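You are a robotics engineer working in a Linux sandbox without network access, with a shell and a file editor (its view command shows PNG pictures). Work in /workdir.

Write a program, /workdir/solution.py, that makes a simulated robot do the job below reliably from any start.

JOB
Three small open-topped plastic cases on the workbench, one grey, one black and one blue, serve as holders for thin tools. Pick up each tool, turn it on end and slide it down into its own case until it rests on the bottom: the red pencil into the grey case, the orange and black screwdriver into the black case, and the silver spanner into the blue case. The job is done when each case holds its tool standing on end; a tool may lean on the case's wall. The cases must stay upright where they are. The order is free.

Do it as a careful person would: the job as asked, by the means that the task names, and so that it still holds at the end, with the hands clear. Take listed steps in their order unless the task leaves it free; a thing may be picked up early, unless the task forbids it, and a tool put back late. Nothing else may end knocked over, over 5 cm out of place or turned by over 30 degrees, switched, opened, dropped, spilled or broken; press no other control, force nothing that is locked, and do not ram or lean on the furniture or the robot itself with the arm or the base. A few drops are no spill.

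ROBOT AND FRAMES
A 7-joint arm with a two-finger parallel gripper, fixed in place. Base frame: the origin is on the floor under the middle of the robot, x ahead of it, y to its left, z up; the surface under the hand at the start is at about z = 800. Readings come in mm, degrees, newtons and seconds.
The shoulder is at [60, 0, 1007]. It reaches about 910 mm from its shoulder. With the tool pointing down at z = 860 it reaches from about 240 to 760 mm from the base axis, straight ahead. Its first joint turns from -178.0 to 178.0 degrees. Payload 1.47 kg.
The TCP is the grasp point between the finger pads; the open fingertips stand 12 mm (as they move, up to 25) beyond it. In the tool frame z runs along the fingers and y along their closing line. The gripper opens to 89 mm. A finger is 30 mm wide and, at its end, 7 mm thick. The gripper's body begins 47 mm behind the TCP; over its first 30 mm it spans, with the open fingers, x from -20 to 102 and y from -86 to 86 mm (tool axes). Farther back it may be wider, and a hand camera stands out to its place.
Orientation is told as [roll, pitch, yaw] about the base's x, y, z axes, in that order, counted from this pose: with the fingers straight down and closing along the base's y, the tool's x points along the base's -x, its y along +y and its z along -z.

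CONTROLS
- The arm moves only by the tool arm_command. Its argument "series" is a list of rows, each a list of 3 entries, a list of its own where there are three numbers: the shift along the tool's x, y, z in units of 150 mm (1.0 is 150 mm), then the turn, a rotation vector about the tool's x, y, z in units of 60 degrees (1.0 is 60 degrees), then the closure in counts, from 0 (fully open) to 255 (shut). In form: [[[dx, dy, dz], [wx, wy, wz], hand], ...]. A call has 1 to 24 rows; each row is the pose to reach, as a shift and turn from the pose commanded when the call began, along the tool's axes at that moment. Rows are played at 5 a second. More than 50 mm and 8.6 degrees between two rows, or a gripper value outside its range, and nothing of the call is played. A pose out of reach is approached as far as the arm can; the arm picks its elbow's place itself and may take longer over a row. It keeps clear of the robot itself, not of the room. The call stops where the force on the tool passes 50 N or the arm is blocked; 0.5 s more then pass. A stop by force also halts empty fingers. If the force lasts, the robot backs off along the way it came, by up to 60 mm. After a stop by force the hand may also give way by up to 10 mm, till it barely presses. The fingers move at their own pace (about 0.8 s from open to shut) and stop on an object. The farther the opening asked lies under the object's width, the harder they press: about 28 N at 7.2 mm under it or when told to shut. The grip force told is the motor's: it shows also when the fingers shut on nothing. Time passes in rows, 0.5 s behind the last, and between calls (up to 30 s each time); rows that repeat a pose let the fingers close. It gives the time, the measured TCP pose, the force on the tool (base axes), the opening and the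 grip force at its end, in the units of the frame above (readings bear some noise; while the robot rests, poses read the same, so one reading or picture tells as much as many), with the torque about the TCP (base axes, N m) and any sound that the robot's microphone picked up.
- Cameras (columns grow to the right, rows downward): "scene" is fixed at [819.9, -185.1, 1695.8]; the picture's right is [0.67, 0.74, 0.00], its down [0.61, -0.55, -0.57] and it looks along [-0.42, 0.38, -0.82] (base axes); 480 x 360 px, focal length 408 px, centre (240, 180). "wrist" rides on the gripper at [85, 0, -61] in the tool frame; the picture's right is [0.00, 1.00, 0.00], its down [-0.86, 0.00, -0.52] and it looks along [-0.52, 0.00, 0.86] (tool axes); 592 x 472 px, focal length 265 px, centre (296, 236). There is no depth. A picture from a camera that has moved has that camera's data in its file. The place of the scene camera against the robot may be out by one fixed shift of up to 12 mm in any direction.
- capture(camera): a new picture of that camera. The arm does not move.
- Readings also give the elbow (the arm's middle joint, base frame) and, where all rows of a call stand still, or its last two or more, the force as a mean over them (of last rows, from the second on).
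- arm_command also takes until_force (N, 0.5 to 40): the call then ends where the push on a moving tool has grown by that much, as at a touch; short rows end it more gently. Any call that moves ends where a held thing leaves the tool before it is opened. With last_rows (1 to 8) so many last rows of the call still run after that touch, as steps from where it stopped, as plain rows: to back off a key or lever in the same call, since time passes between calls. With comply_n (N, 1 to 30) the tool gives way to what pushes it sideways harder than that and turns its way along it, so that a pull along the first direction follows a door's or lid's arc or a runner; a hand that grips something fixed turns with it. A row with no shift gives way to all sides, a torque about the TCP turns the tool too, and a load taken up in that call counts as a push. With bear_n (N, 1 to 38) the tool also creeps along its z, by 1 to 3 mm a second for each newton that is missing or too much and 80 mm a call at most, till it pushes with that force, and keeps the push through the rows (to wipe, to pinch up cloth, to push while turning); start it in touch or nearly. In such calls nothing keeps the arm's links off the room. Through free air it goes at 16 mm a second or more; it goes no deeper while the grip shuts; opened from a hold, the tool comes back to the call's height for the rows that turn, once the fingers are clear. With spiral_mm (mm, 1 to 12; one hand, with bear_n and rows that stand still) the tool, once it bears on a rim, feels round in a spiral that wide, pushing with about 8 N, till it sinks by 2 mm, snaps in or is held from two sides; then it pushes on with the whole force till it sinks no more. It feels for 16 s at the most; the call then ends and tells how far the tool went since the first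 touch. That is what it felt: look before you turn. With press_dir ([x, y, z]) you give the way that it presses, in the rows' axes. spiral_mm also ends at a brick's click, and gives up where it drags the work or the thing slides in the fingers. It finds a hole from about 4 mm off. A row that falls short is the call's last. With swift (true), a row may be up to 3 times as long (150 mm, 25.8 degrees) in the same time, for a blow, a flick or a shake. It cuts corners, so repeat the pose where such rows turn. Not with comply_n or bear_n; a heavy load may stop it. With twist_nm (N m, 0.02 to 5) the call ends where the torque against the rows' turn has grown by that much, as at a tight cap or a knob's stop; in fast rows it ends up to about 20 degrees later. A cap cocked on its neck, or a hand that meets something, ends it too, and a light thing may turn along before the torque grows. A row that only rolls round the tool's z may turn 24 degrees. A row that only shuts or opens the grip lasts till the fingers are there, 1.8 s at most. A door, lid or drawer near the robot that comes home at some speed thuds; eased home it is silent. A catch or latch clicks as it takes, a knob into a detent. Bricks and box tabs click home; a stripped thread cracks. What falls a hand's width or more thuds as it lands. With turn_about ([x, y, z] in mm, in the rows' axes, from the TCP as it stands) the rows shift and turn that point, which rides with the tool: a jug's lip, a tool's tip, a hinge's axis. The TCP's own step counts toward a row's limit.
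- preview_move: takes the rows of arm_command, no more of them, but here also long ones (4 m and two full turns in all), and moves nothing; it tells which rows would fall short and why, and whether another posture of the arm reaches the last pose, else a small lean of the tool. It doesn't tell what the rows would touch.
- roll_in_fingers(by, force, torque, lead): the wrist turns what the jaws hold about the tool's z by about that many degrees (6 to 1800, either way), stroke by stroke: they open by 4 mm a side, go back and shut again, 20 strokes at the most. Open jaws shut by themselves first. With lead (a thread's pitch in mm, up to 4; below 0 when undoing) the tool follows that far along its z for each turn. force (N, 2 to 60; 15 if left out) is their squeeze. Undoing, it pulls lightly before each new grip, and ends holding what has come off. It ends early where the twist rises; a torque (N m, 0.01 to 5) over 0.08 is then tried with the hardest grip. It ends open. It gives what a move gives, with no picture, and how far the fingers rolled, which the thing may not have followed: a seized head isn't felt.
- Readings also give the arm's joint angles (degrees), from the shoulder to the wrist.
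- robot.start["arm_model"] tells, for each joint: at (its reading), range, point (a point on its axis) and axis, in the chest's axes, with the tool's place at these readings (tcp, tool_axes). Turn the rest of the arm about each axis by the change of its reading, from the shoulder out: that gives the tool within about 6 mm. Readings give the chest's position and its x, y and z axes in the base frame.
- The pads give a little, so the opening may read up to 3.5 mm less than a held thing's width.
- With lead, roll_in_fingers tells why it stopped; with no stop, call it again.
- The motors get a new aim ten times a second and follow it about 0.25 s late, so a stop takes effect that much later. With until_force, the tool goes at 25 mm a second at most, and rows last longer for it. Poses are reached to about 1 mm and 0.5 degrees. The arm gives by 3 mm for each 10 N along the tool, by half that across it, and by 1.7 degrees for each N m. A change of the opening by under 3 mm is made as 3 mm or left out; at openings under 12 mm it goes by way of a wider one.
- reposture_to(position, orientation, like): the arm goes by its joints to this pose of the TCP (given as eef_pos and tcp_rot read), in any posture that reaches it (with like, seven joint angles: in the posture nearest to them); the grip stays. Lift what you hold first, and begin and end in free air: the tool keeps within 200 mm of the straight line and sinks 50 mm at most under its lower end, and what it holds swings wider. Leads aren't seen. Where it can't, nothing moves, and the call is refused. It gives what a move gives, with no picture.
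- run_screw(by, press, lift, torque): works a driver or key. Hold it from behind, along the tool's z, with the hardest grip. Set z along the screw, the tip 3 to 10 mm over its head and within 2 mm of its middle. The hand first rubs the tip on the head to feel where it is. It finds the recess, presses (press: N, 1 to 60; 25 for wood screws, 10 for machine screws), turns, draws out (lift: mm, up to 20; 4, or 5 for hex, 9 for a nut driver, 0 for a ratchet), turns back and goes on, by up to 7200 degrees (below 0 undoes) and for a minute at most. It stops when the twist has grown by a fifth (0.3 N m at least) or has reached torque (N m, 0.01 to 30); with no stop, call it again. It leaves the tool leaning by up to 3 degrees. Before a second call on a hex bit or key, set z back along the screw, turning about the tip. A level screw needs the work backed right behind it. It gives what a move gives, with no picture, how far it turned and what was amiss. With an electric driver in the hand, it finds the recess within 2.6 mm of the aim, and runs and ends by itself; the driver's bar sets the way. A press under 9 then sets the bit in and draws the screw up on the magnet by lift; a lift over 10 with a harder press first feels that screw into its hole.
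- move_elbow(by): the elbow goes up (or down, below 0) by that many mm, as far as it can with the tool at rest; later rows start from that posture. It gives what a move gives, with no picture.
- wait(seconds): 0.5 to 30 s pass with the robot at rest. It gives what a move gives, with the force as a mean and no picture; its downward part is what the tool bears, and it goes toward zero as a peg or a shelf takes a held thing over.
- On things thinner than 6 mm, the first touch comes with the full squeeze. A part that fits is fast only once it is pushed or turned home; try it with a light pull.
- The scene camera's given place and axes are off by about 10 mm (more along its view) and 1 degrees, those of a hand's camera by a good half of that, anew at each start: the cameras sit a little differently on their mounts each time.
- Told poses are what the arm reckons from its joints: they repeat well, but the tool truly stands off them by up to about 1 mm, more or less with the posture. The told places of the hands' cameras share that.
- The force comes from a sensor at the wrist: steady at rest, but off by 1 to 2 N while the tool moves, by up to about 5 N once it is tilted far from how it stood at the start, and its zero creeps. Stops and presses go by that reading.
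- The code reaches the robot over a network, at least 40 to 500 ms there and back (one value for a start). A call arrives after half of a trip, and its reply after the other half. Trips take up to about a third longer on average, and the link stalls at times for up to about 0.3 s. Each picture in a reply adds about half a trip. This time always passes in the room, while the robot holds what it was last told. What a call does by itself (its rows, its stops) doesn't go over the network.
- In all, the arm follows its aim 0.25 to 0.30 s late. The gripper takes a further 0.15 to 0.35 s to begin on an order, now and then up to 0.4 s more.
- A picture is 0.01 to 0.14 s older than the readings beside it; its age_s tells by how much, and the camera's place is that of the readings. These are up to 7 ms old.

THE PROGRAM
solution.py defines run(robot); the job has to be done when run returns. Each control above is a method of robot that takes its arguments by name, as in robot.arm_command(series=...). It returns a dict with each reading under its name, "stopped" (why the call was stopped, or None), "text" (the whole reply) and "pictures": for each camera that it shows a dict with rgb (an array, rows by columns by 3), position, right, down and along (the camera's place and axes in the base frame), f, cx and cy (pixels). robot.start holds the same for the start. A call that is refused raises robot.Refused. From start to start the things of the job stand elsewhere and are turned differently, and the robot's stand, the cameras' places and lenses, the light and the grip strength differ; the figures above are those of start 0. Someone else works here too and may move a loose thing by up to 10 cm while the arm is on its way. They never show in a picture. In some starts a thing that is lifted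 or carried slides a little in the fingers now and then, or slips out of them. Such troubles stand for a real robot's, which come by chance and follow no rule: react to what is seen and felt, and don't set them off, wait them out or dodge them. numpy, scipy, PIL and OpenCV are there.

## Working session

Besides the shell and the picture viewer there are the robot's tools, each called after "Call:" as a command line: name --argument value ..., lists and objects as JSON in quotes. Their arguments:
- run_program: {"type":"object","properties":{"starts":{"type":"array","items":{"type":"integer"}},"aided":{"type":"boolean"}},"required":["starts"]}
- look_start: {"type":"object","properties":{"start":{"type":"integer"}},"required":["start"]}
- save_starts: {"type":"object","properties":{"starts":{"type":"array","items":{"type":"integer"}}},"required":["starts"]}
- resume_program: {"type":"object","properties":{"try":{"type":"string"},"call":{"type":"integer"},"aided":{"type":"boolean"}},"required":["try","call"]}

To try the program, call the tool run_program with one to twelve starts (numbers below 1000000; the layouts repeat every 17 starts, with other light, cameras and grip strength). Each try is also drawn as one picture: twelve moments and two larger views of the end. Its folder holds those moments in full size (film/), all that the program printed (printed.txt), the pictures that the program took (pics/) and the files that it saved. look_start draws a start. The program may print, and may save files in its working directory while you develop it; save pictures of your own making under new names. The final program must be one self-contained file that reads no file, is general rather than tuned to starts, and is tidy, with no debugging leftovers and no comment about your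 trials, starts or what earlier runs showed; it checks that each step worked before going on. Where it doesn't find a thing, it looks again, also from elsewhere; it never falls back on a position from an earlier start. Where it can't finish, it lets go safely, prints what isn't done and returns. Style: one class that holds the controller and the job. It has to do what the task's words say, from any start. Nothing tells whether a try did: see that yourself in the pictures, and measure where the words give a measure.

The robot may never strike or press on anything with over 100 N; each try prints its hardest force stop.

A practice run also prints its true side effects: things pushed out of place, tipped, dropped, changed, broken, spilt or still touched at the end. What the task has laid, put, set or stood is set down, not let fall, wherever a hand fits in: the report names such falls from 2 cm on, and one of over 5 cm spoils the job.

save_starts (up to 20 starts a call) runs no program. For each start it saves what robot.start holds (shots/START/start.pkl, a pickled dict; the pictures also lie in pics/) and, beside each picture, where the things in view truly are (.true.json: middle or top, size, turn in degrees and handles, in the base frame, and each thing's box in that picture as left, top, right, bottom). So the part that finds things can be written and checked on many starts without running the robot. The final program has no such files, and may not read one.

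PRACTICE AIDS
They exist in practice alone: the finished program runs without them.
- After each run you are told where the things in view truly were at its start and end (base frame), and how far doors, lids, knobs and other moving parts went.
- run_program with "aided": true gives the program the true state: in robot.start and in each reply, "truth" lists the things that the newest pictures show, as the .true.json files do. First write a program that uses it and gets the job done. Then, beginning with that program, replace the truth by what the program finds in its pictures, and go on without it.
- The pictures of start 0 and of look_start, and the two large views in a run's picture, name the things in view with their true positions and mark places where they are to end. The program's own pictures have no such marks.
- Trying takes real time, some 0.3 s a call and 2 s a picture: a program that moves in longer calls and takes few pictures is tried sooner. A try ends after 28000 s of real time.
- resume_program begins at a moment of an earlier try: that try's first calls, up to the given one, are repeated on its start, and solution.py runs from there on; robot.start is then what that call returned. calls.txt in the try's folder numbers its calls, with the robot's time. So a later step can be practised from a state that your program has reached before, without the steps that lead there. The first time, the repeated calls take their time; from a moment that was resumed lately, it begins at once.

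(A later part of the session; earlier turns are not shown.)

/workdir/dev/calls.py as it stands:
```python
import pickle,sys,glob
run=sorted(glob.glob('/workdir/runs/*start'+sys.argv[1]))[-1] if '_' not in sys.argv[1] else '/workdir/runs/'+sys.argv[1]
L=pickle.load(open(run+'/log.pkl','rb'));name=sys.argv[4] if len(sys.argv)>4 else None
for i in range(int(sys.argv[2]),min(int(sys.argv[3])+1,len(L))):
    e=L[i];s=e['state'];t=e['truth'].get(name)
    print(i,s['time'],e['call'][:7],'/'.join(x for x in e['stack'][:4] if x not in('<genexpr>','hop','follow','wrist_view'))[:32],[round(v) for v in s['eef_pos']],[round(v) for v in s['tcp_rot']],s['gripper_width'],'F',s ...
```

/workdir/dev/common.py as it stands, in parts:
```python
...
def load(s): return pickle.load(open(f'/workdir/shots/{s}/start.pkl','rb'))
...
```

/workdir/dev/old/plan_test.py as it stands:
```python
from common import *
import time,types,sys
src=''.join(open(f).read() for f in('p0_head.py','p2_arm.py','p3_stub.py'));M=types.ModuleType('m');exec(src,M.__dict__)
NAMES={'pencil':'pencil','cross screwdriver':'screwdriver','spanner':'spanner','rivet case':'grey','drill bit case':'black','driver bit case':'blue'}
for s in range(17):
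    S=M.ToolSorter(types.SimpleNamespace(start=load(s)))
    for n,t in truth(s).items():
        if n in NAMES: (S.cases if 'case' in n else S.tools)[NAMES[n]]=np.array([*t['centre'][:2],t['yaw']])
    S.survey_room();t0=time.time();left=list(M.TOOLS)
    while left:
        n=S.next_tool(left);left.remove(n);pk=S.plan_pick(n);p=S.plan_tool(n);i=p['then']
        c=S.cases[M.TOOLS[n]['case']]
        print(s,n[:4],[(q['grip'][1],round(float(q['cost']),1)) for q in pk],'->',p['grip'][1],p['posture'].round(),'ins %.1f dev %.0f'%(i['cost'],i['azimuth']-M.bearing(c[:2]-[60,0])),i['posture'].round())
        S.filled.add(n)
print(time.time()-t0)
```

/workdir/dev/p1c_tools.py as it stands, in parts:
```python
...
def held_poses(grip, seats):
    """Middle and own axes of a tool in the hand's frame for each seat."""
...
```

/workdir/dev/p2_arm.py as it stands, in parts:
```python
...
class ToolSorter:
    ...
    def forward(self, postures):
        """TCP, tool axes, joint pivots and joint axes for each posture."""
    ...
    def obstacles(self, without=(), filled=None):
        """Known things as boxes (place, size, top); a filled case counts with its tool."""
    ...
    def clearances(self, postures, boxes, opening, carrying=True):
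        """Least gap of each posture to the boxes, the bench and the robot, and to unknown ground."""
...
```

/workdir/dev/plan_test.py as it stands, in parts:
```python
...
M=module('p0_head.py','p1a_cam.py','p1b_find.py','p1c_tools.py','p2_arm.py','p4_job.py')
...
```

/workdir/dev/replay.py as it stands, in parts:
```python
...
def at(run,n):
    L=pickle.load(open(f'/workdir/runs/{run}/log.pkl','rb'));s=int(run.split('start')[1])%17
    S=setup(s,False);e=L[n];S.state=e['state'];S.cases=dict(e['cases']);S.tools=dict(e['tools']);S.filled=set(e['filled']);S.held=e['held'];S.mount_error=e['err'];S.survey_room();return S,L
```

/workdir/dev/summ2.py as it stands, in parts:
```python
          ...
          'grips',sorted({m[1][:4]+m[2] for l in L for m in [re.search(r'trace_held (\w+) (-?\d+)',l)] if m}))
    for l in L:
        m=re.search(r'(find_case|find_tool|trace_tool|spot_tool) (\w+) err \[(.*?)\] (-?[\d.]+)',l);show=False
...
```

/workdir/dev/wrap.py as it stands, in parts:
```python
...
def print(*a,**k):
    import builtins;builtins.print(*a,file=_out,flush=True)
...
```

```bash
cd /workdir/dev; sed -i "s/^    for l in L:$/    for l in L:\n        if 'face_the_cases' in l: continue/" summ2.py; grep -c face_the summ2.py; cat ../runs/015_start150/dev.txt | cut -c1-200; python calls.py 150 130 160 pencil; ls ../runs/015_start150
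```

```text
1
   2 face_the_cases find_case grey err [ 31.5 -17.3   2.8] 0.73
   2 face_the_cases find_case black err [ 21.2 -13.2   0.5] 0.87
   2 face_the_cases find_case blue err [ 29.5 -14.3   2.1] 0.76
   11 survey calibrate (5, (array([ 1.9,  3.4, -3. ,  0.3,  0.4, -0.4]), 5430))
   11 survey find_case grey err [-1.  -0.6 -0.8] 0.88
   11 survey find_case black err [-3.  -1.5 -0.6] 0.95
   11 survey find_case blue err [-1.8 -1.  -0.1] 1.01
   11 survey find_tool pencil err [-1.  -0.9  0.4] 0.89
   11 survey find_tool screwdriver err [-3.   0.9 -1.4] 0.85
   11 survey find_tool spanner err [0.2 0.3 0. ] 0.86
   12 align_scene_camera find_case grey err [ 31.4 -17.2   3. ] 0.73
   12 align_scene_camera find_case black err [ 21.4 -13.5  -0.2] 0.87
   12 align_scene_camera find_case blue err [ 29.6 -14.    1.8] 0.76
   15 seek_case find_case blue err [-2.5  0.3 -1.7] 0.82
   19 seek_tool spot_tool spanner err [-0.4 -0.4  0. ] 0.81
   19 seek_tool spot_tool pencil none
   19 seek_tool spot_tool screwdriver err [ 212.1 -139.    27.7] -0.56
   22 pick trace_tool spanner err [-2.  -0.2  0.4] 1.06
   29 see_seat trace_held spanner -46 seat [-1.4 21.8 -0.1] 1.00 err [-3.4 -0.5  0.8] tilt 1 w 13.3
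   ! 30 arm_command 57.0 ['rise', 'stow', 'attempt'] ['stopped in row 5: the held thing left the tool; the commanded pose is now the measured one']
Setback with the spanner: it slipped out of the fingers.
   35 seek_case find_case blue err [-2.6  0.2 -1.7] 0.82
   38 seek_tool spot_tool spanner err [-0.3 -0.3  0. ] 0.78
   38 seek_tool spot_tool pencil none
   38 seek_tool spot_tool screwdriver err [  36.9 -238.1   67.2] -0.58
   42 pick trace_tool spanner err [-1.8  0.   0.7] 1.05
Setback with the spanner: the fingers missed it.
   53 seek_case find_case blue err [-2.3 -0.3 -1. ] 0.82
   57 seek_tool spot_tool spanner err [-0.2 -0.3  0.2] 0.96
   59 seek_tool spot_tool spanner err [ 0.3 -0.4  0.3] 0.62
   59 seek_tool spot_tool pencil none
   59 seek_tool spot_tool screwdriver err [ 251.9 -119.1   47.8] -0.48
   63 pick trace_tool spanner err [-1.7 -0.3  0.2] 1.08
   70 see_seat trace_held spanner -46 seat [-1.3 22.   0.5] 0.97 err [-2.6 -0.1  0.6] tilt 1 w 13.3
   72 see_seat trace_held spanner -46 seat [-1.9 22.   0.5] 0.84 err [-3.3  0.3  0.8] tilt 1 w 13.3
   78 see_seat trace_held spanner -46 seat [-0.8 21.1  3. ] 0.76 err [-2.5 -0.3 -0.4] tilt 93 w 13.3
   79 case_has_moved find_case blue err [-2.9 -0.3  0.5] 0.75
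   82 insert foot_height 0.0
   91 stands_in_case find_case blue err [-2.4 -0.1 -3. ] 0.78
   91 stands_in_case change_in_case spanner 506 tilt 79 z [804.0, 976.0]
   93 seek_case find_case grey err [ 0.5  0.3 -0.1] 0.81
   96 seek_tool spot_tool pencil err [ 1.2 -0.6  0.2] 0.23
   96 seek_tool spot_tool screwdriver err [-1.2  0.4 -0.7] 0.35
   100 pick trace_tool pencil err [-0.3 -0.8  0.8] 0.43
   107 see_seat trace_held pencil -62 seat [12.2 21.6 -2. ] 0.62 err [12.8  0.3 -1.7] tilt 1 w 7.7
   ! 108 arm_command 200.0 ['rise', 'stow', 'attempt'] ['stopped in row 7: the held thing left the tool; the commanded pose is now the measured one']
Setback with the pencil: it slipped out of the fingers.
   113 seek_case find_case grey err [ 0.7 -0.1 -0.5] 0.78
   115 seek_tool spot_tool pencil err [ 0.2 -0.9  0.3] 0.70
   115 seek_tool spot_tool screwdriver err [-1.5  0.  -0.6] 0.66
   120 pick trace_tool pencil err [ 0.6 -0.4  0.3] 0.67
   127 see_seat trace_held pencil 62 seat [-0.6 22.  -0.5] 0.98 err [-1.4 -0.1 -0. ] tilt 1 w 7.1
   ! 128 arm_command 238.9 ['rise', 'stow', 'attempt'] ['stopped in row 7: the held thing left the tool; the commanded pose is now the measured one']
Setback with the pencil: it slipped out of the fingers.
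   134 seek_case find_case grey err [ 0.7  0.4 -0.7] 0.81
   136 seek_tool spot_tool pencil err [ 0.2 -1.3 -0. ] 0.74
   136 seek_tool spot_tool screwdriver err [-3.2 -1.6 -2.9] 0.38
   PICK 136 pencil {'at': -62, 'down': 1, 'tilt': 8, 'skew': 0} 18.2
   ! 140 reposture_to 265.3 ['follow', '<genexpr>', 'travel'] ['stops so far: 1, the hardest at 50 N', 'stopped: the force on the tool passed its limit at 50 N (the readings are from after the stop); 
   145 pick trace_tool pencil err [-0.  -0.9 -0.2] 0.65
   152 see_seat trace_held pencil -62 seat [ 0.  23.4 -6.4] 0.82 err [0.2 0.8 1.5] tilt 20 w 7.1
   154 see_seat trace_held pencil -62 seat [ 0.5 23.3 -6.7] 0.79 err [1.  1.2 1.7] tilt 20 w 6.8
   160 see_seat trace_held pencil -62 seat [ 1.8 22.9 -6.3] 0.79 err [1.2 0.2 3.2] tilt 86 w 6.5
   161 case_has_moved find_case grey err [-0.  -4.3  2.7] 0.73
   164 insert foot_height 4.0
   174 stands_in_case find_case grey err [ 0.3 -0.3 -0.7] 0.74
   174 stands_in_case change_in_case pencil 301 tilt 79 z [803.0, 974.0]
   176 seek_case find_case black err [-0.4 -0.9  0.5] 0.82
   178 seek_tool spot_tool screwdriver err [-2.6 -0.2 -0.8] 0.50
   182 pick trace_tool screwdriver err [-1.1 -0.7 -0.9] 0.80
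   189 see_seat trace_held screwdriver 30 seat [ 1.4 12.3  0. ] 0.89 err [1.3 0.8 1.7] tilt 1 w 6.0
   191 see_seat trace_held screwdriver 30 seat [ 1.6 12.3  0.2] 0.88 err [1.1 0.3 2.2] tilt 1 w 6.0
   ! 192 reposture_to 363.1 ['follow', '<genexpr>', 'travel'] ['stops so far: 1, the hardest at 50 N', 'stopped: the held thing left the tool; the commanded pose is now the measured one']
Setback with the screwdriver: it slipped out of the fingers.
   197 seek_case find_case black err [ 0.9 -1.5  0. ] 0.83
   200 seek_tool spot_tool screwdriver err [-1.2 -1.1  0.3] 0.52
   202 seek_tool spot_tool screwdriver err [-1.5  0.  -1.3] 0.41
   205 pick trace_tool screwdriver err [ 0.  -0.9  0. ] 0.82
   212 see_seat trace_held screwdriver 30 seat [ 0.7 12.5  0.4] 0.91 err [1.4 0.5 1.9] tilt 0 w 6.0
   214 see_seat trace_held screwdriver 30 seat [ 1.  12.3 -0. ] 0.93 err [0.6 1.2 0.9] tilt 0 w 6.0
   219 see_seat trace_held screwdriver 30 seat [ 1.6 11.8  0.8] 0.94 err [2.1 1.3 1.6] tilt 90 w 6.0
   220 case_has_moved find_case black err [-11.2  -1.2   0. ] 0.68
   223 insert foot_height 9.9
   232 stands_in_case find_case black err [ 1.4 -1.5  0.5] 0.73
   232 stands_in_case change_in_case screwdriver 1847 tilt 79 z [801.0, 1010.0]
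The pencil stands in the grey case.
The screwdriver stands in the black case.
The spanner stands in the blue case.
time 433.6 calls 232 cpu 66.163090109
130 242.5 arm_com move/rise/release/recover [250, 644, 1000] [0, 0, -52] 20.1 F 0.2  
131 244.8 arm_com set_fingers/release/recover/atte [250, 644, 1000] [0, 0, -52] 88.4 F 0.0  
132 247.5 repostu travel [600, 290, 1174] [29, -20, -92] 88.4 F 0.3  
133 249.4 repostu travel [653, 375, 1092] [0, 27, -148] 88.4 F -0.1  
134 249.4 capture look_at/seek_case/stow [653, 375, 1092] [0, 27, -148] 88.4 F -0.1  ([289, 612, 804], 132.0, 18)
135 253.3 repostu travel [212, 591, 970] [-8, 19, -149] 88.4 F 0.0  
136 253.3 capture look_at/seek_tool/stow [212, 591, 970] [-8, 19, -149] 88.4 F 0.0  ([289, 612, 804], 132.0, 18)
137 259.1 arm_com set_fingers/pick/pick/stow [212, 592, 970] [-8, 19, -149] 50.3 F 0.0  
138 261.4 repostu travel [377, 576, 1251] [-35, 36, 174] 50.3 F 0.2  
139 263.4 repostu travel [450, 404, 1540] [-74, 34, 130] 50.3 F 0.2  
140 265.3 repostu travel [344, 574, 925] [-4, 8, 132] 50.8 F 5.7 e on the tool passed its limit at 50  
141 266.7 repostu travel [355, 602, 1249] [-40, 0, 144] 50.3 F -0.3  
142 268.0 repostu travel [309, 458, 1574] [-78, 4, 151] 50.3 F 0.0  
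143 269.4 repostu travel [349, 606, 1233] [-38, -1, 144] 50.3 F -0.3  
144 271.5 repostu travel [329, 567, 898] [0, 8, 132] 50.3 F 0.0  
145 271.5 capture pick/pick/stow [329, 567, 898] [0, 8, 132] 50.3 F 0.0  ([289, 612, 804], 132.0, 18)
146 273.6 arm_com set_fingers/pick/pick/stow [328, 567, 898] [0, 8, 132] 29.6 F -0.1  
147 275.1 arm_com move/pick/pick/stow [328, 568, 874] [0, 8, 132] 29.6 F 0.1  
148 277.9 arm_com move/pick/pick/stow [328, 568, 836] [0, 8, 132] 29.6 F 0.1  
149 280.5 arm_com move/pick/pick/stow [328, 568, 826] [0, 8, 132] 29.6 F 0.7 in row 10: the force on the tool chan 
150 281.6 arm_com move/pick/pick/stow [328, 567, 827] [0, 8, 132] 29.6 F 0.0  
151 284.3 arm_com set_fingers/pick/pick/stow [328, 567, 827] [0, 8, 132] 7.1 F 2.1  
152 284.3 capture see_seat/stow/attempt [328, 567, 827] [0, 8, 132] 7.1 F 2.1  ([289, 612, 804], 132.0, 20)
153 287.5 arm_com move/rise/stow/attempt [328, 566, 936] [0, 8, 132] 6.8 F -0.1  
154 287.5 capture see_seat/stow/attempt [328, 566, 936] [0, 8, 132] 6.8 F -0.1  ([289, 611, 913], 132.0, 20)
155 291.2 repostu travel [338, 450, 1034] [-7, 36, 125] 6.8 F -0.1  
156 292.7 repostu travel [345, 353, 1189] [-52, 52, 85] 6.5 F -0.1  
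157 294.6 repostu travel [570, 421, 1236] [-102, 56, 68] 6.5 F -0.1  
158 296.4 repostu travel [704, 411, 1116] [-179, 83, 18] 6.5 F 0.0  
159 297.5 arm_com move/line_up/stow/attempt [703, 410, 1116] [178, 84, 16] 6.5 F 0.0  
160 297.5 capture see_seat/line_up/stow [703, 410, 1116] [178, 84, 16] 6.5 F 0.0  ([722, 416, 1057], -162.0, 86)
calls.txt
dev.txt
film
film.png
log.pkl
pics
printed.txt
solution.py
```

View /workdir/runs/015_start150/film.png

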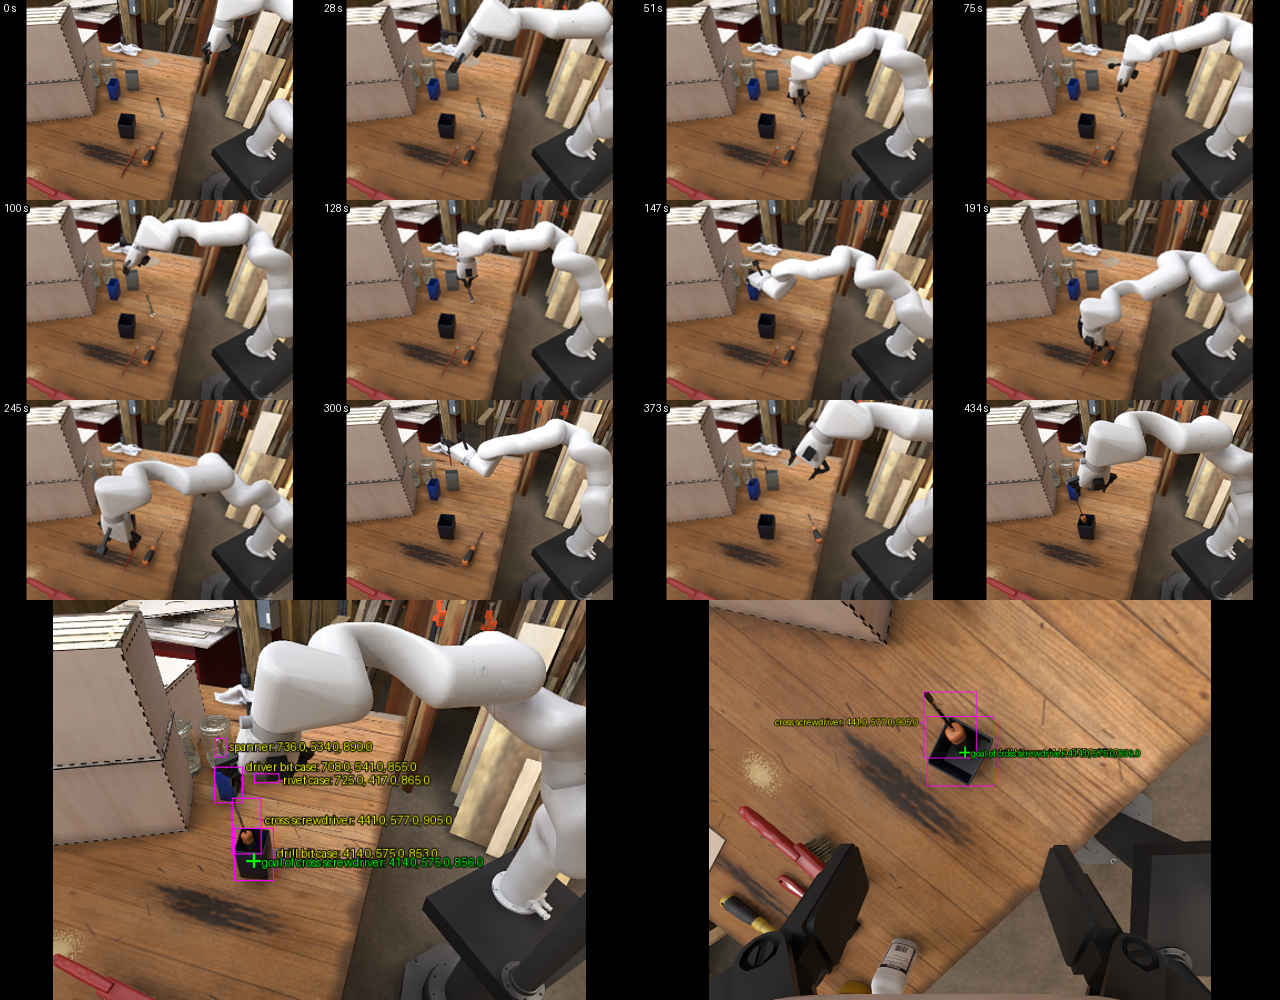

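```bash
cd /workdir/dev; grep -v face_the ../runs/015_start153/dev.txt | cut -c1-170 | sed -n '14,50p'; python calls.py 153 68 125 grey
```

```text
   16 seek_tool spot_tool pencil none
   20 pick trace_tool screwdriver err [-0.3 -2.  -0.7] 0.88
   27 see_seat trace_held screwdriver 30 seat [ 1.5 13.3 -0.9] 0.86 err [2.6 0.1 2.3] tilt 5 w 6.0
   29 see_seat trace_held screwdriver 30 seat [ 1.3 13.3 -0.8] 0.89 err [ 1.6 -0.1  1.5] tilt 5 w 6.0
   34 see_seat trace_held screwdriver 30 seat [-2.9 14.4  2.8] 0.97 err [ 3.3 -0.6  1.5] tilt 95 w 6.0
   36 see_seat trace_held screwdriver 30 seat [-3.2 14.4  2.7] 1.00 err [ 3.1 -0.2  1.3] tilt 91 w 6.0
   37 case_has_moved find_case black err [-2.5  1.6  2.3] 0.69
   40 insert foot_height 7.8
   52 stands_in_case find_case black err [-0.2 -0.5 -0.4] 0.68
   52 stands_in_case change_in_case screwdriver 1716 tilt 77 z [802.0, 1008.0]
   54 seek_case find_case blue err [-0.  -3.9  0.7] 0.85
   57 seek_tool spot_tool spanner err [-0.  -1.3 -0.1] 0.91
   57 seek_tool spot_tool pencil none
   62 pick trace_tool spanner err [ 0.2 -0.1 -0.3] 1.04
   69 see_seat trace_held spanner -46 seat [-1.2 21.6  0.4] 0.91 err [-0.7 -0.5  0.1] tilt 1 w 13.6
   71 see_seat trace_held spanner -46 seat [-0.8 21.7  0.4] 0.79 err [-0.7 -1.2 -0.6] tilt 1 w 13.6
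   ! 74 reposture_to 135.8 ['follow', '<genexpr>', 'travel'] ['stopped: the held thing left the tool; the commanded pose is now the measured one']
Setback with the spanner: it slipped out of the fingers.
   79 seek_case find_case blue err [-2.3 -0.6  0.2] 0.86
   81 seek_tool spot_tool spanner err [  70.6  265.9 -149.4] -0.47
   83 seek_tool spot_tool spanner none
   84 <lambda> find_tool spanner err [165.7 353.9  35.4] 0.66
   88 seek_tool spot_tool spanner err [  70.9  270.4 -152.1] -0.46
   92 seek_tool spot_tool spanner none
   103 <lambda> find_tool spanner err [ 1.2 -1.8 -2.2] 0.64
   105 seek_tool spot_tool spanner err [ 0.3 -0.8 -0.1] 0.51
   105 seek_tool spot_tool pencil none
   PICK 105 spanner {'at': 40, 'down': -1, 'tilt': -15, 'skew': 0} 32.8
   110 pick trace_tool spanner err [-0.4 -1.2 -0.1] 0.84
   117 see_seat trace_held spanner 40 seat [ 2.5 24.  15. ] 0.93 err [ 3.6  0.5 -3.6] tilt 1 w 18.9
   119 see_seat trace_held spanner 40 seat [ 1.7 24.8 14.8] 0.95 err [ 2.5  0.8 -3.2] tilt 1 w 18.9
   125 see_seat trace_held spanner 40 seat [ 2.4 24.5 15.6] 0.71 err [ 1.4  0.5 -2.6] tilt 90 w 18.0
   126 case_has_moved find_case blue err [ 0.7 -7.8 -0.4] 0.83
   129 insert foot_height 5.9
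   137 stands_in_case find_case blue err [-2.3 -0.7 -0.8] 0.83
   137 stands_in_case change_in_case spanner 626 tilt 77 z [803.0, 976.0]
   139 seek_case find_case grey err [-12.1 -14.7  88.6] 0.37
68 126.8 arm_com set_fingers/pick/pick/stow [533, -106, 826] [0, 0, 77] 13.6 F 0.1  
69 126.8 capture see_seat/stow/attempt [533, -106, 826] [0, 0, 77] 13.6 F 0.1  ([660, -52, 865], -81.0, 0)
70 129.9 arm_com move/rise/stow/attempt [532, -106, 936] [0, 0, 77] 13.6 F -0.5  
71 129.9 capture see_seat/stow/attempt [532, -106, 936] [0, 0, 77] 13.6 F -0.5  ([660, -52, 865], -81.0, 0)
72 133.0 repostu travel [521, -83, 969] [11, 29, 100] 13.6 F -0.9  
73 134.5 repostu travel [555, -51, 1074] [20, 62, 122] 13.6 F -0.8  
74 135.8 repostu travel [616, 118, 1089] [20, 73, 150] 0.0 F -1.3  thing left the tool; the commanded p 
75 137.4 arm_com set_fingers/release/recover/atte [619, 100, 1092] [20, 74, 148] 20.1 F -0.1  
76 138.7 arm_com move/rise/release/recover [619, 100, 1112] [20, 74, 148] 20.1 F -0.1  
77 140.8 arm_com set_fingers/release/recover/atte [619, 100, 1111] [20, 74, 148] 88.4 F -0.1  
78 142.7 repostu travel [533, 380, 1073] [0, 27, 162] 88.4 F 0.2  
79 142.7 capture look_at/seek_case/stow [533, 380, 1073] [0, 27, 162] 88.4 F 0.2  ([648, 29, 822], 94.0, 90)
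80 145.4 repostu travel [533, 183, 1100] [0, 27, 142] 88.4 F 0.2  
81 145.4 capture look_at/seek_tool/stow [533, 183, 1100] [0, 27, 142] 88.4 F 0.2  ([648, 29, 822], 94.0, 90)
82 148.1 repostu travel [506, 45, 1089] [-23, 18, 145] 88.4 F 0.0  
83 148.1 capture look_at/seek_tool/stow [506, 45, 1089] [-23, 18, 145] 88.4 F 0.0  ([648, 29, 822], 94.0, 90)
84 148.1 capture scene_view/hints/seek_tool/stow [506, 45, 1089] [-23, 18, 145] 88.4 F 0.0  ([648, 29, 822], 94.0, 90)
85 154.5 repostu travel [343, 224, 1131] [-8, 20, -139] 88.4 F 0.1  
86 156.5 repostu travel [509, 258, 1120] [22, 1, -74] 88.4 F -0.4  
87 158.6 repostu travel [659, 302, 1048] [0, -31, -6] 88.4 F 0.0  
88 158.6 capture look_at/seek_tool/stow [659, 302, 1048] [0, -31, -6] 88.4 F 0.0  ([648, 29, 822], 94.0, 90)
89 161.3 repostu travel [454, 354, 1178] [36, 8, -30] 88.4 F 0.1  
90 162.8 repostu travel [586, 285, 1111] [34, 37, -67] 88.4 F 0.0  
91 165.1 repostu travel [690, 118, 1016] [0, 55, -136] 88.4 F 0.0  
92 165.1 capture look_at/seek_tool/stow [690, 118, 1016] [0, 55, -136] 88.4 F 0.0  ([648, 29, 822], 94.0, 90)
93 168.1 repostu travel [500, 302, 1232] [40, 34, -54] 88.4 F 0.1  
94 169.5 repostu travel [261, 294, 1311] [32, -8, -25] 88.4 F 0.4  
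95 171.7 repostu travel [448, 98, 1140] [0, 0, -56] 88.4 F 0.1  
96 171.7 capture sweep/hints/seek_tool [448, 98, 1140] [0, 0, -56] 88.4 F 0.1  ([648, 29, 822], 94.0, 90)
97 174.8 repostu travel [498, -4, 1139] [16, 9, -124] 88.4 F -0.1  
98 176.8 repostu travel [508, -103, 1150] [0, 37, 167] 88.4 F -0.3  
99 176.8 capture sweep/hints/seek_tool [508, -103, 1150] [0, 37, 167] 88.4 F -0.3  ([648, 29, 822], 94.0, 90)
100 178.4 repostu travel [551, 96, 1110] [0, 44, -169] 88.4 F -0.2  
101 178.4 capture sweep/hints/seek_tool [551, 96, 1110] [0, 44, -169] 88.4 F -0.2  ([648, 29, 822], 94.0, 90)
102 180.8 repostu travel [437, 263, 1149] [0, 37, -145] 88.4 F 0.0  
103 180.8 capture sweep/hints/seek_tool [437, 263, 1149] [0, 37, -145] 88.4 F 0.0  ([648, 29, 822], 94.0, 90)
104 186.8 repostu travel [589, -68, 1099] [0, 27, 173] 88.4 F -0.2  
105 186.8 capture look_at/seek_tool/stow [589, -68, 1099] [0, 27, 173] 88.4 F -0.2  ([648, 29, 822], 94.0, 90)
106 191.5 arm_com set_fingers/pick/pick/stow [589, -63, 1100] [0, 27, 173] 50.3 F -0.3  
107 193.6 repostu travel [402, -118, 1324] [-12, 39, 108] 50.3 F -0.2  
108 195.1 repostu travel [584, -101, 1142] [-9, 11, 101] 50.3 F 0.0  
109 196.8 repostu travel [681, -120, 898] [0, -15, 78] 50.3 F 0.1  
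110 196.8 capture pick/pick/stow [681, -120, 898] [0, -15, 78] 50.3 F 0.1  ([648, 29, 822], 94.0, 90)
111 198.7 arm_com set_fingers/pick/pick/stow [681, -119, 899] [0, -15, 78] 40.5 F -0.1  
112 200.0 arm_com move/pick/pick/stow [681, -120, 874] [0, -15, 78] 40.5 F -0.1  
113 202.8 arm_com move/pick/pick/stow [681, -120, 837] [0, -15, 78] 40.5 F 0.0  
114 205.4 arm_com move/pick/pick/stow [681, -120, 828] [0, -15, 78] 40.5 F 0.4 in row 10: the force on the tool chan 
115 206.4 arm_com move/pick/pick/stow [681, -120, 830] [0, -15, 78] 40.5 F -0.2  
116 208.2 arm_com set_fingers/pick/pick/stow [681, -120, 830] [0, -15, 78] 18.9 F 0.1  
117 208.2 capture see_seat/stow/attempt [681, -120, 830] [0, -15, 78] 18.9 F 0.1  ([648, 29, 822], 94.0, 90)
118 211.6 arm_com move/rise/stow/attempt [681, -120, 939] [0, -15, 78] 18.9 F -0.7  
119 211.6 capture see_seat/stow/attempt [681, -120, 939] [0, -15, 78] 18.9 F -0.7  ([648, 29, 822], 94.0, 90)
120 216.5 repostu travel [617, 48, 1187] [-19, -9, 76] 18.9 F -0.7  
121 218.0 repostu travel [435, 136, 1375] [-41, -21, 74] 18.9 F -1.2  
122 220.4 repostu travel [565, 193, 1236] [-47, 28, 90] 18.9 F -1.0  
123 222.1 repostu travel [588, 364, 1083] [0, 75, 168] 18.0 F -0.9  
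124 223.1 arm_com move/line_up/stow/attempt [588, 364, 1083] [0, 75, 168] 18.0 F -1.0  
125 223.1 capture see_seat/line_up/stow [588, 364, 1083] [0, 75, 168] 18.0 F -1.0  ([648, 29, 822], 94.0, 90)
```

View /workdir/runs/015_start153/film.png

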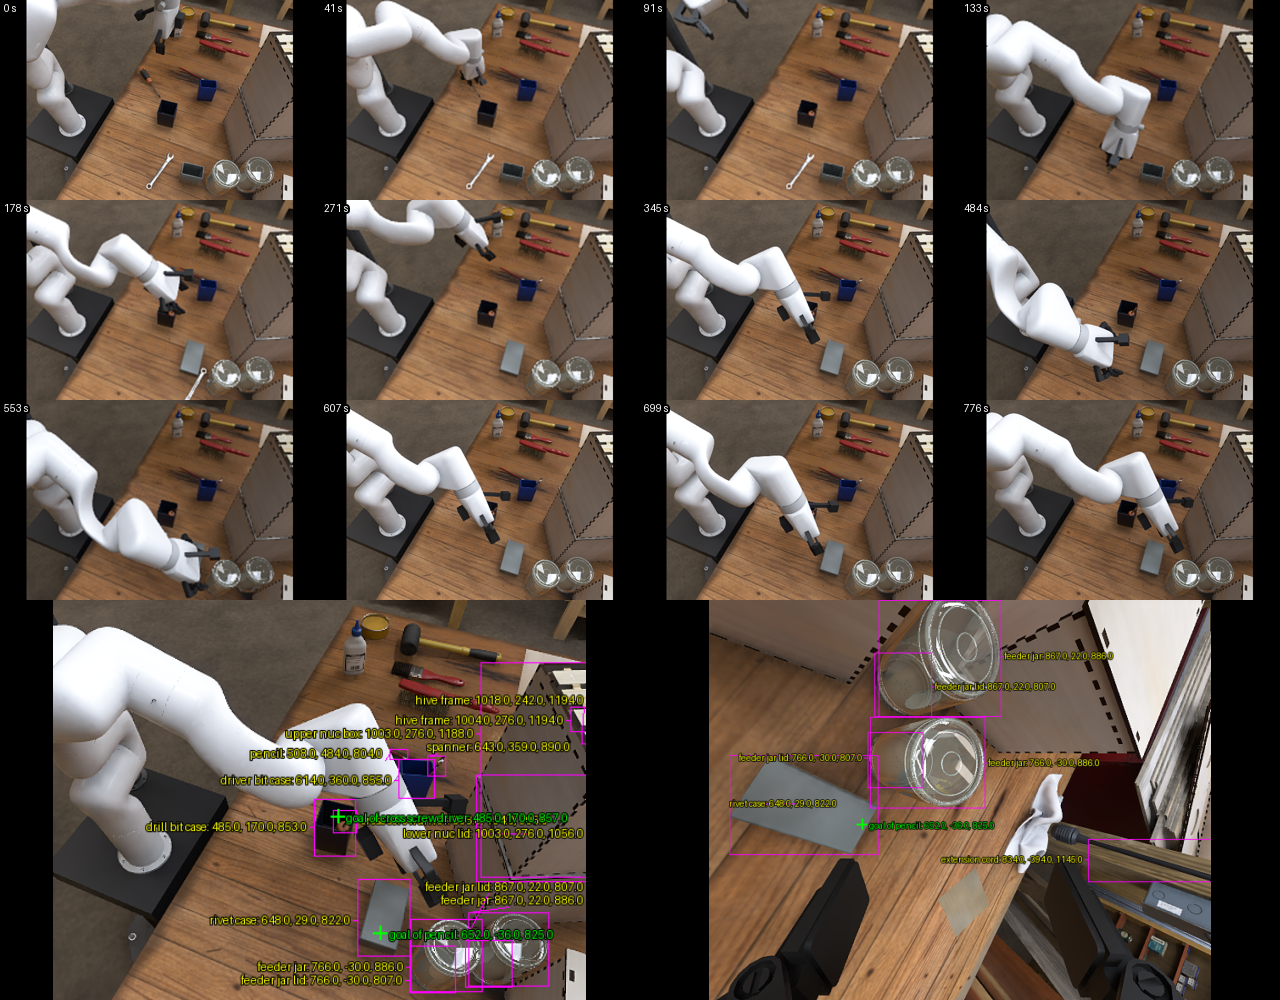

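```bash
cd /workdir/dev; cat replay.py plan_test.py build.sh; cat > i1.py <<'E'
import pickle,glob,sys,numpy as np
from plan_test import M
np.set_printoptions(precision=0,suppress=True,linewidth=200)
from scipy.spatial.transform import Rotation
rows=[]
for d in sorted(glob.glob('/workdir/runs/01[1-5]*')):
    try: txt=open(d+'/dev.txt').read()
    except OSError: continue
    if 'slipped' not in txt: continue
    L=pickle.load(open(d+'/log.pkl','rb'))
    for i,e in enumerate(L):
        if e['stopped'] and 'left the tool' in e['stopped'] and e['held']:
            name,grip,seat=e['held'];seat=np.array(seat)
            if len(seat)==4: seat=seat[[0,1,2]]
            s=e['state'];F=Rotation.from_euler('xyz',s['tcp_rot'],degrees=True).as_matrix()@M.HAND_DOWN
            mid,ax=(a[0] for a in M.held_poses(grip,seat[None]))
            c=s['eef_pos']+F@mid;a=F@ax[:,0]
            t=next((x['truth'][name] for x in L[i+1:] if name in x['truth']),None)
            disp=np.array(t['centre'][:2])-c[:2] if t else None
            print(d.split('/')[-1],i,name[:5],e['stack'][0:3:2],'h %.0f'%(c[2]-800),'incl %.0f'%np.degrees(np.arcsin(abs(a[2]))),'disp',None if t is None else '%.0f'%np.linalg.norm(disp), t and t['centre'][2])
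E
export OMP_NUM_THREADS=1 OPENBLAS_NUM_THREADS=1; python i1.py
```

```text
from plan_test import *
def at(run,n):
    L=pickle.load(open(f'/workdir/runs/{run}/log.pkl','rb'));s=int(run.split('start')[1])%17
    S=setup(s,False);e=L[n];S.state=e['state'];S.cases=dict(e['cases']);S.tools=dict(e['tools']);S.filled=set(e['filled']);S.held=e['held'];S.mount_error=e['err'];S.survey_room();return S,L
from vis import *
M=module('p0_head.py','p1a_cam.py','p1b_find.py','p1c_tools.py','p2_arm.py','p4_job.py')
NAMES={'pencil':'pencil','cross screwdriver':'screwdriver','spanner':'spanner','rivet case':'grey','drill bit case':'black','driver bit case':'blue'}
def setup(s,know=True):
    S=M.ToolSorter(types.SimpleNamespace(start=load(s),Refused=OSError))
    for n,t in truth(s).items():
        if n in NAMES and know: (S.cases if 'case' in n else S.tools)[NAMES[n]]=np.array([*t['centre'][:2],t['yaw']])
    S.survey_room();return S
if __name__=='__main__':
  for s in range(17):
    S=setup(s,False)
    if s in (0,5,6,16):
      def travel(q):
        st,c=S.route(q);print('    sweep',q.round(),len(st),round(c,1));S.state=dict(S.state,**{'joint angles':q});return False
      S.travel=travel
      for sw in M.SWEEPS: S.sweep(sw)
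    S=setup(s);t0=time.time();left=list(M.TOOLS);out=''
    while left:
        n=S.next_tool(left);left.remove(n);p=S.plan_tool(n);g=p['grip'];seat=M.first_seat(n,g);i=S.plan_insertion(n,g,seat)
        cn=M.TOOLS[n]['case'];c=S.cases[cn];pos,fr=S.resting_pose(n,g,seat,i['azimuth'])
        sp=np.vstack([M.finger_spheres(g['width']),M.HAND_SPHERES]);gap=M.box_distance(pos+sp[:,:3]@fr.T,c,M.CASES[cn],800+M.CASES[cn][2])-sp[:,3]
        out+=' | %s %d %.1f ins %.1f gap %.0f/%.0f'%(n[:4],g['at'],p['cost'],i['cost'],gap[:16].min(),gap[16:].min())
        S.filled.add(n)
    print(s,out,'%.0fs'%(time.time()-t0))
cd /workdir/dev; cat p0_head.py p1a_cam.py p1b_find.py p1c_tools.py p2_arm.py p4_job.py ${1:-wrap.py} > ../solution.py
011_start119 105 screw ['move', 'stow'] h 93 incl 16 disp 4 815.0
011_start121 31 screw ['hop', '<genexpr>'] h 181 incl 41 disp 158 815.0
011_start121 88 penci ['move', 'stow'] h 68 incl 42 disp 26 804.0
012_start127 32 screw ['move', 'stow'] h 95 incl 1 disp 3 815.0
012_start127 72 screw ['move', 'stow'] h 124 incl 1 disp 29 815.0
012_start128 106 screw ['hop', '<genexpr>'] h 290 incl 8 disp 208 808.0
012_start128 131 screw ['move', 'stow'] h 107 incl 14 disp 5 808.0
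012_start128 151 screw ['move', 'stow'] h 116 incl 15 disp 6 808.0
012_start128 187 screw ['hop', '<genexpr>'] h 352 incl 67 disp 116 815.0
012_start129 33 penci ['move', 'stow'] h 73 incl 1 disp 5 804.0
013_start137 104 screw ['move', 'stow'] h 84 incl 2 disp 6 808.0
013_start137 163 penci ['move', 'stow'] h 106 incl 0 disp 15 804.0
013_start138 47 screw ['move', 'stow'] h 103 incl 1 disp 5 815.0
013_start138 70 screw ['hop', '<genexpr>'] h 190 incl 11 disp 50 815.0
013_start138 145 spann ['move', 'stow'] h 114 incl 0 disp 55 804.0
014_start140 47 penci ['move', 'stow'] h 112 incl 0 disp 33 804.0
014_start140 142 spann ['move', 'stow'] h 115 incl 0 disp 21 804.0
014_start141 33 screw ['move', 'stow'] h 124 incl 1 disp 26 815.0
014_start141 131 penci ['move', 'stow'] h 104 incl 0 disp 6 804.0
014_start148 28 screw ['move', 'stow'] h 95 incl 1 disp 6 815.0
014_start148 125 penci ['move', 'stow'] h 86 incl 1 disp 1 804.0
015_start150 30 spann ['move', 'stow'] h 89 incl 0 disp 11 804.0
015_start150 108 penci ['move', 'stow'] h 116 incl 2 disp 22 804.0
015_start150 128 penci ['move', 'stow'] h 113 incl 1 disp 17 804.0
015_start150 192 screw ['hop', '<genexpr>'] h 184 incl 15 disp 70 815.0
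015_start152 68 spann ['move', 'stow'] h 94 incl 0 disp 8 804.0
015_start153 74 spann ['hop', '<genexpr>'] h 238 incl 74 disp 196 804.0
015_start154 106 penci ['move', 'stow'] h 84 incl 0 disp 6 804.0
015_start155 66 spann ['move', 'stow'] h 114 incl 0 disp 32 804.0
015_start156 105 penci ['move', 'stow'] h 114 incl 0 disp 17 804.0
015_start159 31 screw ['hop', '<genexpr>'] h 209 incl 52 disp 109 812.0
```

```bash
cd /workdir/dev; cat > i2.py <<'E'
from replay import *
np.set_printoptions(precision=0,suppress=True,linewidth=200)
S,L=at('015_start150',139)
q0=np.array(L[139]['state']['joint angles']);q1=np.array(L[140]['args']['like']);qs=np.array(L[140]['state']['joint angles'])
print(q0,q1,qs)
P=np.linspace(q0,q1,40)
g,_=S.clearances(P,S.obstacles(),50.3)
print(g);print(S.forward(P)[0][-10:])
print(S.clearances(qs,S.obstacles(),50.3),S.cases,L[140]['state']['text'][:900])
for k in range(138,146): print(k,L[k]['truth'].get('black',{}).get('centre'))
E
export OMP_NUM_THREADS=1 OPENBLAS_NUM_THREADS=1; python i2.py
```

```text
[ 46.  -2.   6.  64. -28.  46.  81.] [ 69.  37.  -3.  75.  -6.  71. 117.] [ 68.  36.  -2.  74.  -8.  70. 116.]
[102. 102. 103. 103. 103. 104. 104. 105. 105. 105. 106. 106. 106. 107. 107. 108. 108. 108. 109. 109. 110. 110. 110. 111. 111. 111. 111. 112. 112. 111.  96.  80.  66.  52.  40.  30.  16.   2.   3.
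   6.]
[[ 396.  581. 1033.]
 [ 389.  581. 1017.]
 [ 382.  580. 1001.]
 [ 375.  580.  986.]
 [ 367.  579.  970.]
 [ 360.  577.  955.]
 [ 352.  575.  941.]
 [ 344.  573.  926.]
 [ 337.  570.  912.]
 [ 329.  567.  898.]]
(array([1.]), array([58.])) {'grey': array([726., 417., -25.]), 'black': array([415., 571.,  55.]), 'blue': array([706., 541.,  49.])} time: 265.3
eef_pos: [343.8, 573.8, 924.7]
tcp_rot: [-3.8, 7.5, 132.1]
wrist_force: [1.1, -0.4, 5.7]
torque: [0.17, -0.06, 0.05]
gripper_width: 50.8
gripper_force: 1.2
joint angles: [68.2, 35.7, -2.5, 74.5, -7.5, 69.5, 116.5]
elbow: [141.0, 198.0, 1214.0]
chest position: [-0.2, -0.0, 1007.0]
chest axes: [[1.0, 0.0001, 0.0], [-0.0001, 1.0, 0.0001], [0.0, -0.0001, 1.0]]
stops so far: 1, the hardest at 50 N
stopped: the force on the tool passed its limit at 50 N (the readings are from after the stop); the commanded pose is now the measured one
138 None
139 None
140 None
141 None
142 None
143 None
144 None
145 [414.0, 575.0, 853.0]
```

```bash
cd /workdir/dev; grep -v face_the ../runs/015_start159/dev.txt | cut -c1-170 | sed -n '11,70p'; grep -v face_the ../runs/015_start155/dev.txt | grep -i "spanner\|blue\|foot" | cut -c1-170
```

```text
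   14 seek_case find_case black err [ 1.2 -0.2  1.6] 0.80
   17 seek_tool spot_tool screwdriver err [ 2.4 -0.6 -0.2] 0.57
   17 seek_tool spot_tool pencil none
   17 seek_tool spot_tool spanner none
   20 pick trace_tool screwdriver err [ 0.9 -0.8 -0.2] 0.79
   27 see_seat trace_held screwdriver 30 seat [ 0.9 13.6 -1.4] 0.84 err [-0.3 -0.1  1.9] tilt 2 w 5.9
   29 see_seat trace_held screwdriver 30 seat [ 1.  13.6 -1.2] 0.81 err [-0.3 -0.1  2.3] tilt 2 w 5.9
   ! 31 reposture_to 65.1 ['follow', '<genexpr>', 'travel'] ['stopped: the held thing left the tool; the commanded pose is now the measured one']
Setback with the screwdriver: it slipped out of the fingers.
   36 seek_case find_case black err [ 0.5 -1.4 -1.3] 0.81
   38 seek_tool spot_tool screwdriver err [ 0.6 -4.1  4. ] 0.17
   40 seek_tool spot_tool screwdriver err [ 0.8 -4.7  3.4] 0.48
   40 seek_tool spot_tool pencil none
   40 seek_tool spot_tool spanner err [-352.7  336.6  164.4] -0.42
   43 pick trace_tool screwdriver err [-0.3 -4.   3.3] 0.71
   50 see_seat trace_held screwdriver 30 seat [ 1.  11.2 -1.6] 0.81 err [-0.5 -4.  -2.5] tilt 101 w 5.5
   52 see_seat trace_held screwdriver 30 seat [ 1.2 11.  -1. ] 0.86 err [ 0.4 -4.1 -2.6] tilt 101 w 5.5
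   58 see_seat trace_held screwdriver 30 seat [ 1.8 10.8 -1.3] 0.89 err [ 1.  -3.3 -3.8] tilt 94 w 5.5
   59 case_has_moved find_case black err [ 6.7 -2.3  1.4] 0.68
   62 insert foot_height 4.4
   71 stands_in_case find_case black err [ 0.3  1.8 -0.2] 0.78
   71 stands_in_case change_in_case screwdriver 1732 tilt 96 z [799.0, 1007.0]
   73 seek_case find_case blue err [-0.5 -2.  -0.9] 0.88
   75 seek_tool spot_tool spanner err [ 1.1 -0.5 -0.2] 0.75
   75 seek_tool spot_tool pencil none
   78 pick trace_tool spanner err [ 1.2 -0.5  0.1] 0.82
   85 see_seat trace_held spanner 40 seat [ 0.9 20.9 -0.3] 0.84 err [-0.3  0.9 -1.5] tilt 1 w 17.9
   87 see_seat trace_held spanner 40 seat [ 1.5 20.5 -0.2] 0.93 err [-0.3  0.4 -1.8] tilt 1 w 17.9
   93 see_seat trace_held spanner 40 seat [ 8.2 21.1  6.5] 0.64 err [ 1.3  2.1 -4.1] tilt 96 w 16.4
   95 see_seat trace_held spanner 40 seat [11.9 21.7  5.8] 0.71 err [ 0.6  1.6 -2.9] tilt 88 w 15.2
   96 case_has_moved find_case blue err [ 2.3 -0.  -0. ] 0.73
   99 insert foot_height 5.9
   108 stands_in_case find_case blue err [-1.3  1.   2.2] 0.80
   108 stands_in_case change_in_case spanner 993 tilt 79 z [802.0, 977.0]
   110 seek_tool spot_tool spanner err [-63.  194.5 153.2] -0.45
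   113 seek_tool spot_tool spanner err [-63.5 188.5 153. ] -0.29
   114 <lambda> find_tool spanner err [ 248.3 -332.2   69.6] 0.59
   116 seek_tool spot_tool spanner none
   119 seek_tool spot_tool spanner none
   128 <lambda> find_tool spanner err [  36.9 -624.5   52.8] 0.59
   131 seek_tool spot_tool spanner none
   133 seek_tool spot_tool spanner none
   145 <lambda> find_tool spanner err [-53.6 191.8 162. ] 0.49
   147 seek_tool spot_tool spanner err [-65.5 196.7 153.4] -0.44
   150 seek_tool spot_tool spanner err [-79.7 175.9 169.6] -0.42
   153 seek_case find_case grey err [ 3.1 -2.   0. ] 0.78
   157 seek_tool spot_tool pencil none
   160 seek_tool spot_tool pencil none
   161 <lambda> find_tool pencil err [1040.5  -53.8  -80. ] 0.18
   172 <lambda> find_tool pencil err [553.9 187.  167.4] 0.43
   183 <lambda> find_tool pencil err [536.3 179.7 -12.4] 0.48
   186 seek_tool spot_tool pencil none
   191 seek_tool spot_tool pencil err [564.7 222.8 171.2] 0.18
   PICK 191 pencil {'at': 68, 'down': 1, 'tilt': 30, 'skew': 25} 20.1
   197 pick trace_tool pencil err [568.8 216.5 176.7] 0.15
Setback with the pencil: it is no longer where it lay.
   205 seek_case find_case grey err [2.7 1.3 0.3] 0.75
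   208 seek_tool spot_tool pencil none
   211 seek_tool spot_tool pencil none
   212 <lambda> find_tool pencil err [1379.6 -233.9  -76.6] 0.26
   11 survey find_case blue err [-2.   0.7  0.1] 1.02
   11 survey find_tool spanner err [-1.   2.   1.2] 0.86
   12 align_scene_camera find_case blue err [-1.7 16.8  0.9] 0.82
   18 seek_tool spot_tool spanner err [-205.5  313.5  -76.3] -0.43
   40 insert foot_height 6.1
   52 seek_case find_case blue err [-3.4 -2.7 -0. ] 0.85
   54 seek_tool spot_tool spanner err [-1.4  1.1  0.3] 0.89
   58 pick trace_tool spanner err [-1.1  2.   0.1] 0.99
   65 see_seat trace_held spanner -46 seat [-0.7 21.9  0.1] 0.92 err [-3.  -0.6  0.4] tilt 1 w 13.3
Setback with the spanner: it slipped out of the fingers.
   71 seek_case find_case blue err [-1.9 -3.  -1.1] 0.80
   73 seek_tool spot_tool spanner err [-1.1  0.6 -0.3] 0.90
   78 pick trace_tool spanner err [-1.7  0.6 -0.1] 0.84
   85 see_seat trace_held spanner 40 seat [ 0.2 21.6 -0.6] 0.72 err [ 1.4 -0.1 -0.6] tilt 1 w 18.3
   87 see_seat trace_held spanner 40 seat [ 1.2 21.3 -0.1] 0.86 err [ 2.2 -0.3 -1.6] tilt 1 w 18.3
   92 see_seat trace_held spanner 40 seat [ 9.7 22.   3.3] 0.61 err [ 1.4  0.1 -1.4] tilt 93 w 16.1
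   94 see_seat trace_held spanner 40 seat [ 8.1 21.9  3.4] 0.64 err [ 0.8  0.  -1.6] tilt 90 w 16.1
   95 case_has_moved find_case blue err [-2.6 -1.   0.9] 0.82
   98 insert foot_height 4.8
   108 stands_in_case find_case blue err [-1.5 -1.5  1. ] 0.76
   108 stands_in_case change_in_case spanner 590 tilt 80 z [802.0, 977.0]
   110 seek_tool spot_tool spanner none
   113 seek_tool spot_tool spanner none
   114 <lambda> find_tool spanner err [ 391.7 -309.7 -126.6] 0.58
   118 seek_tool spot_tool spanner none
   120 seek_tool spot_tool spanner none
   131 <lambda> find_tool spanner err [-321.3  507.   -44.2] 0.63
   134 seek_tool spot_tool spanner err [  55.9 -833.6 -145.4] -0.50
   136 seek_tool spot_tool spanner err [ -46.8 -887.5 -164.2] -0.40
   143 <lambda> find_tool spanner err [-406.9 -104.1   52.4] 0.51
   146 seek_tool spot_tool spanner none
   148 seek_tool spot_tool spanner none
   178 insert foot_height 7.0
The spanner stands in the blue case.
```

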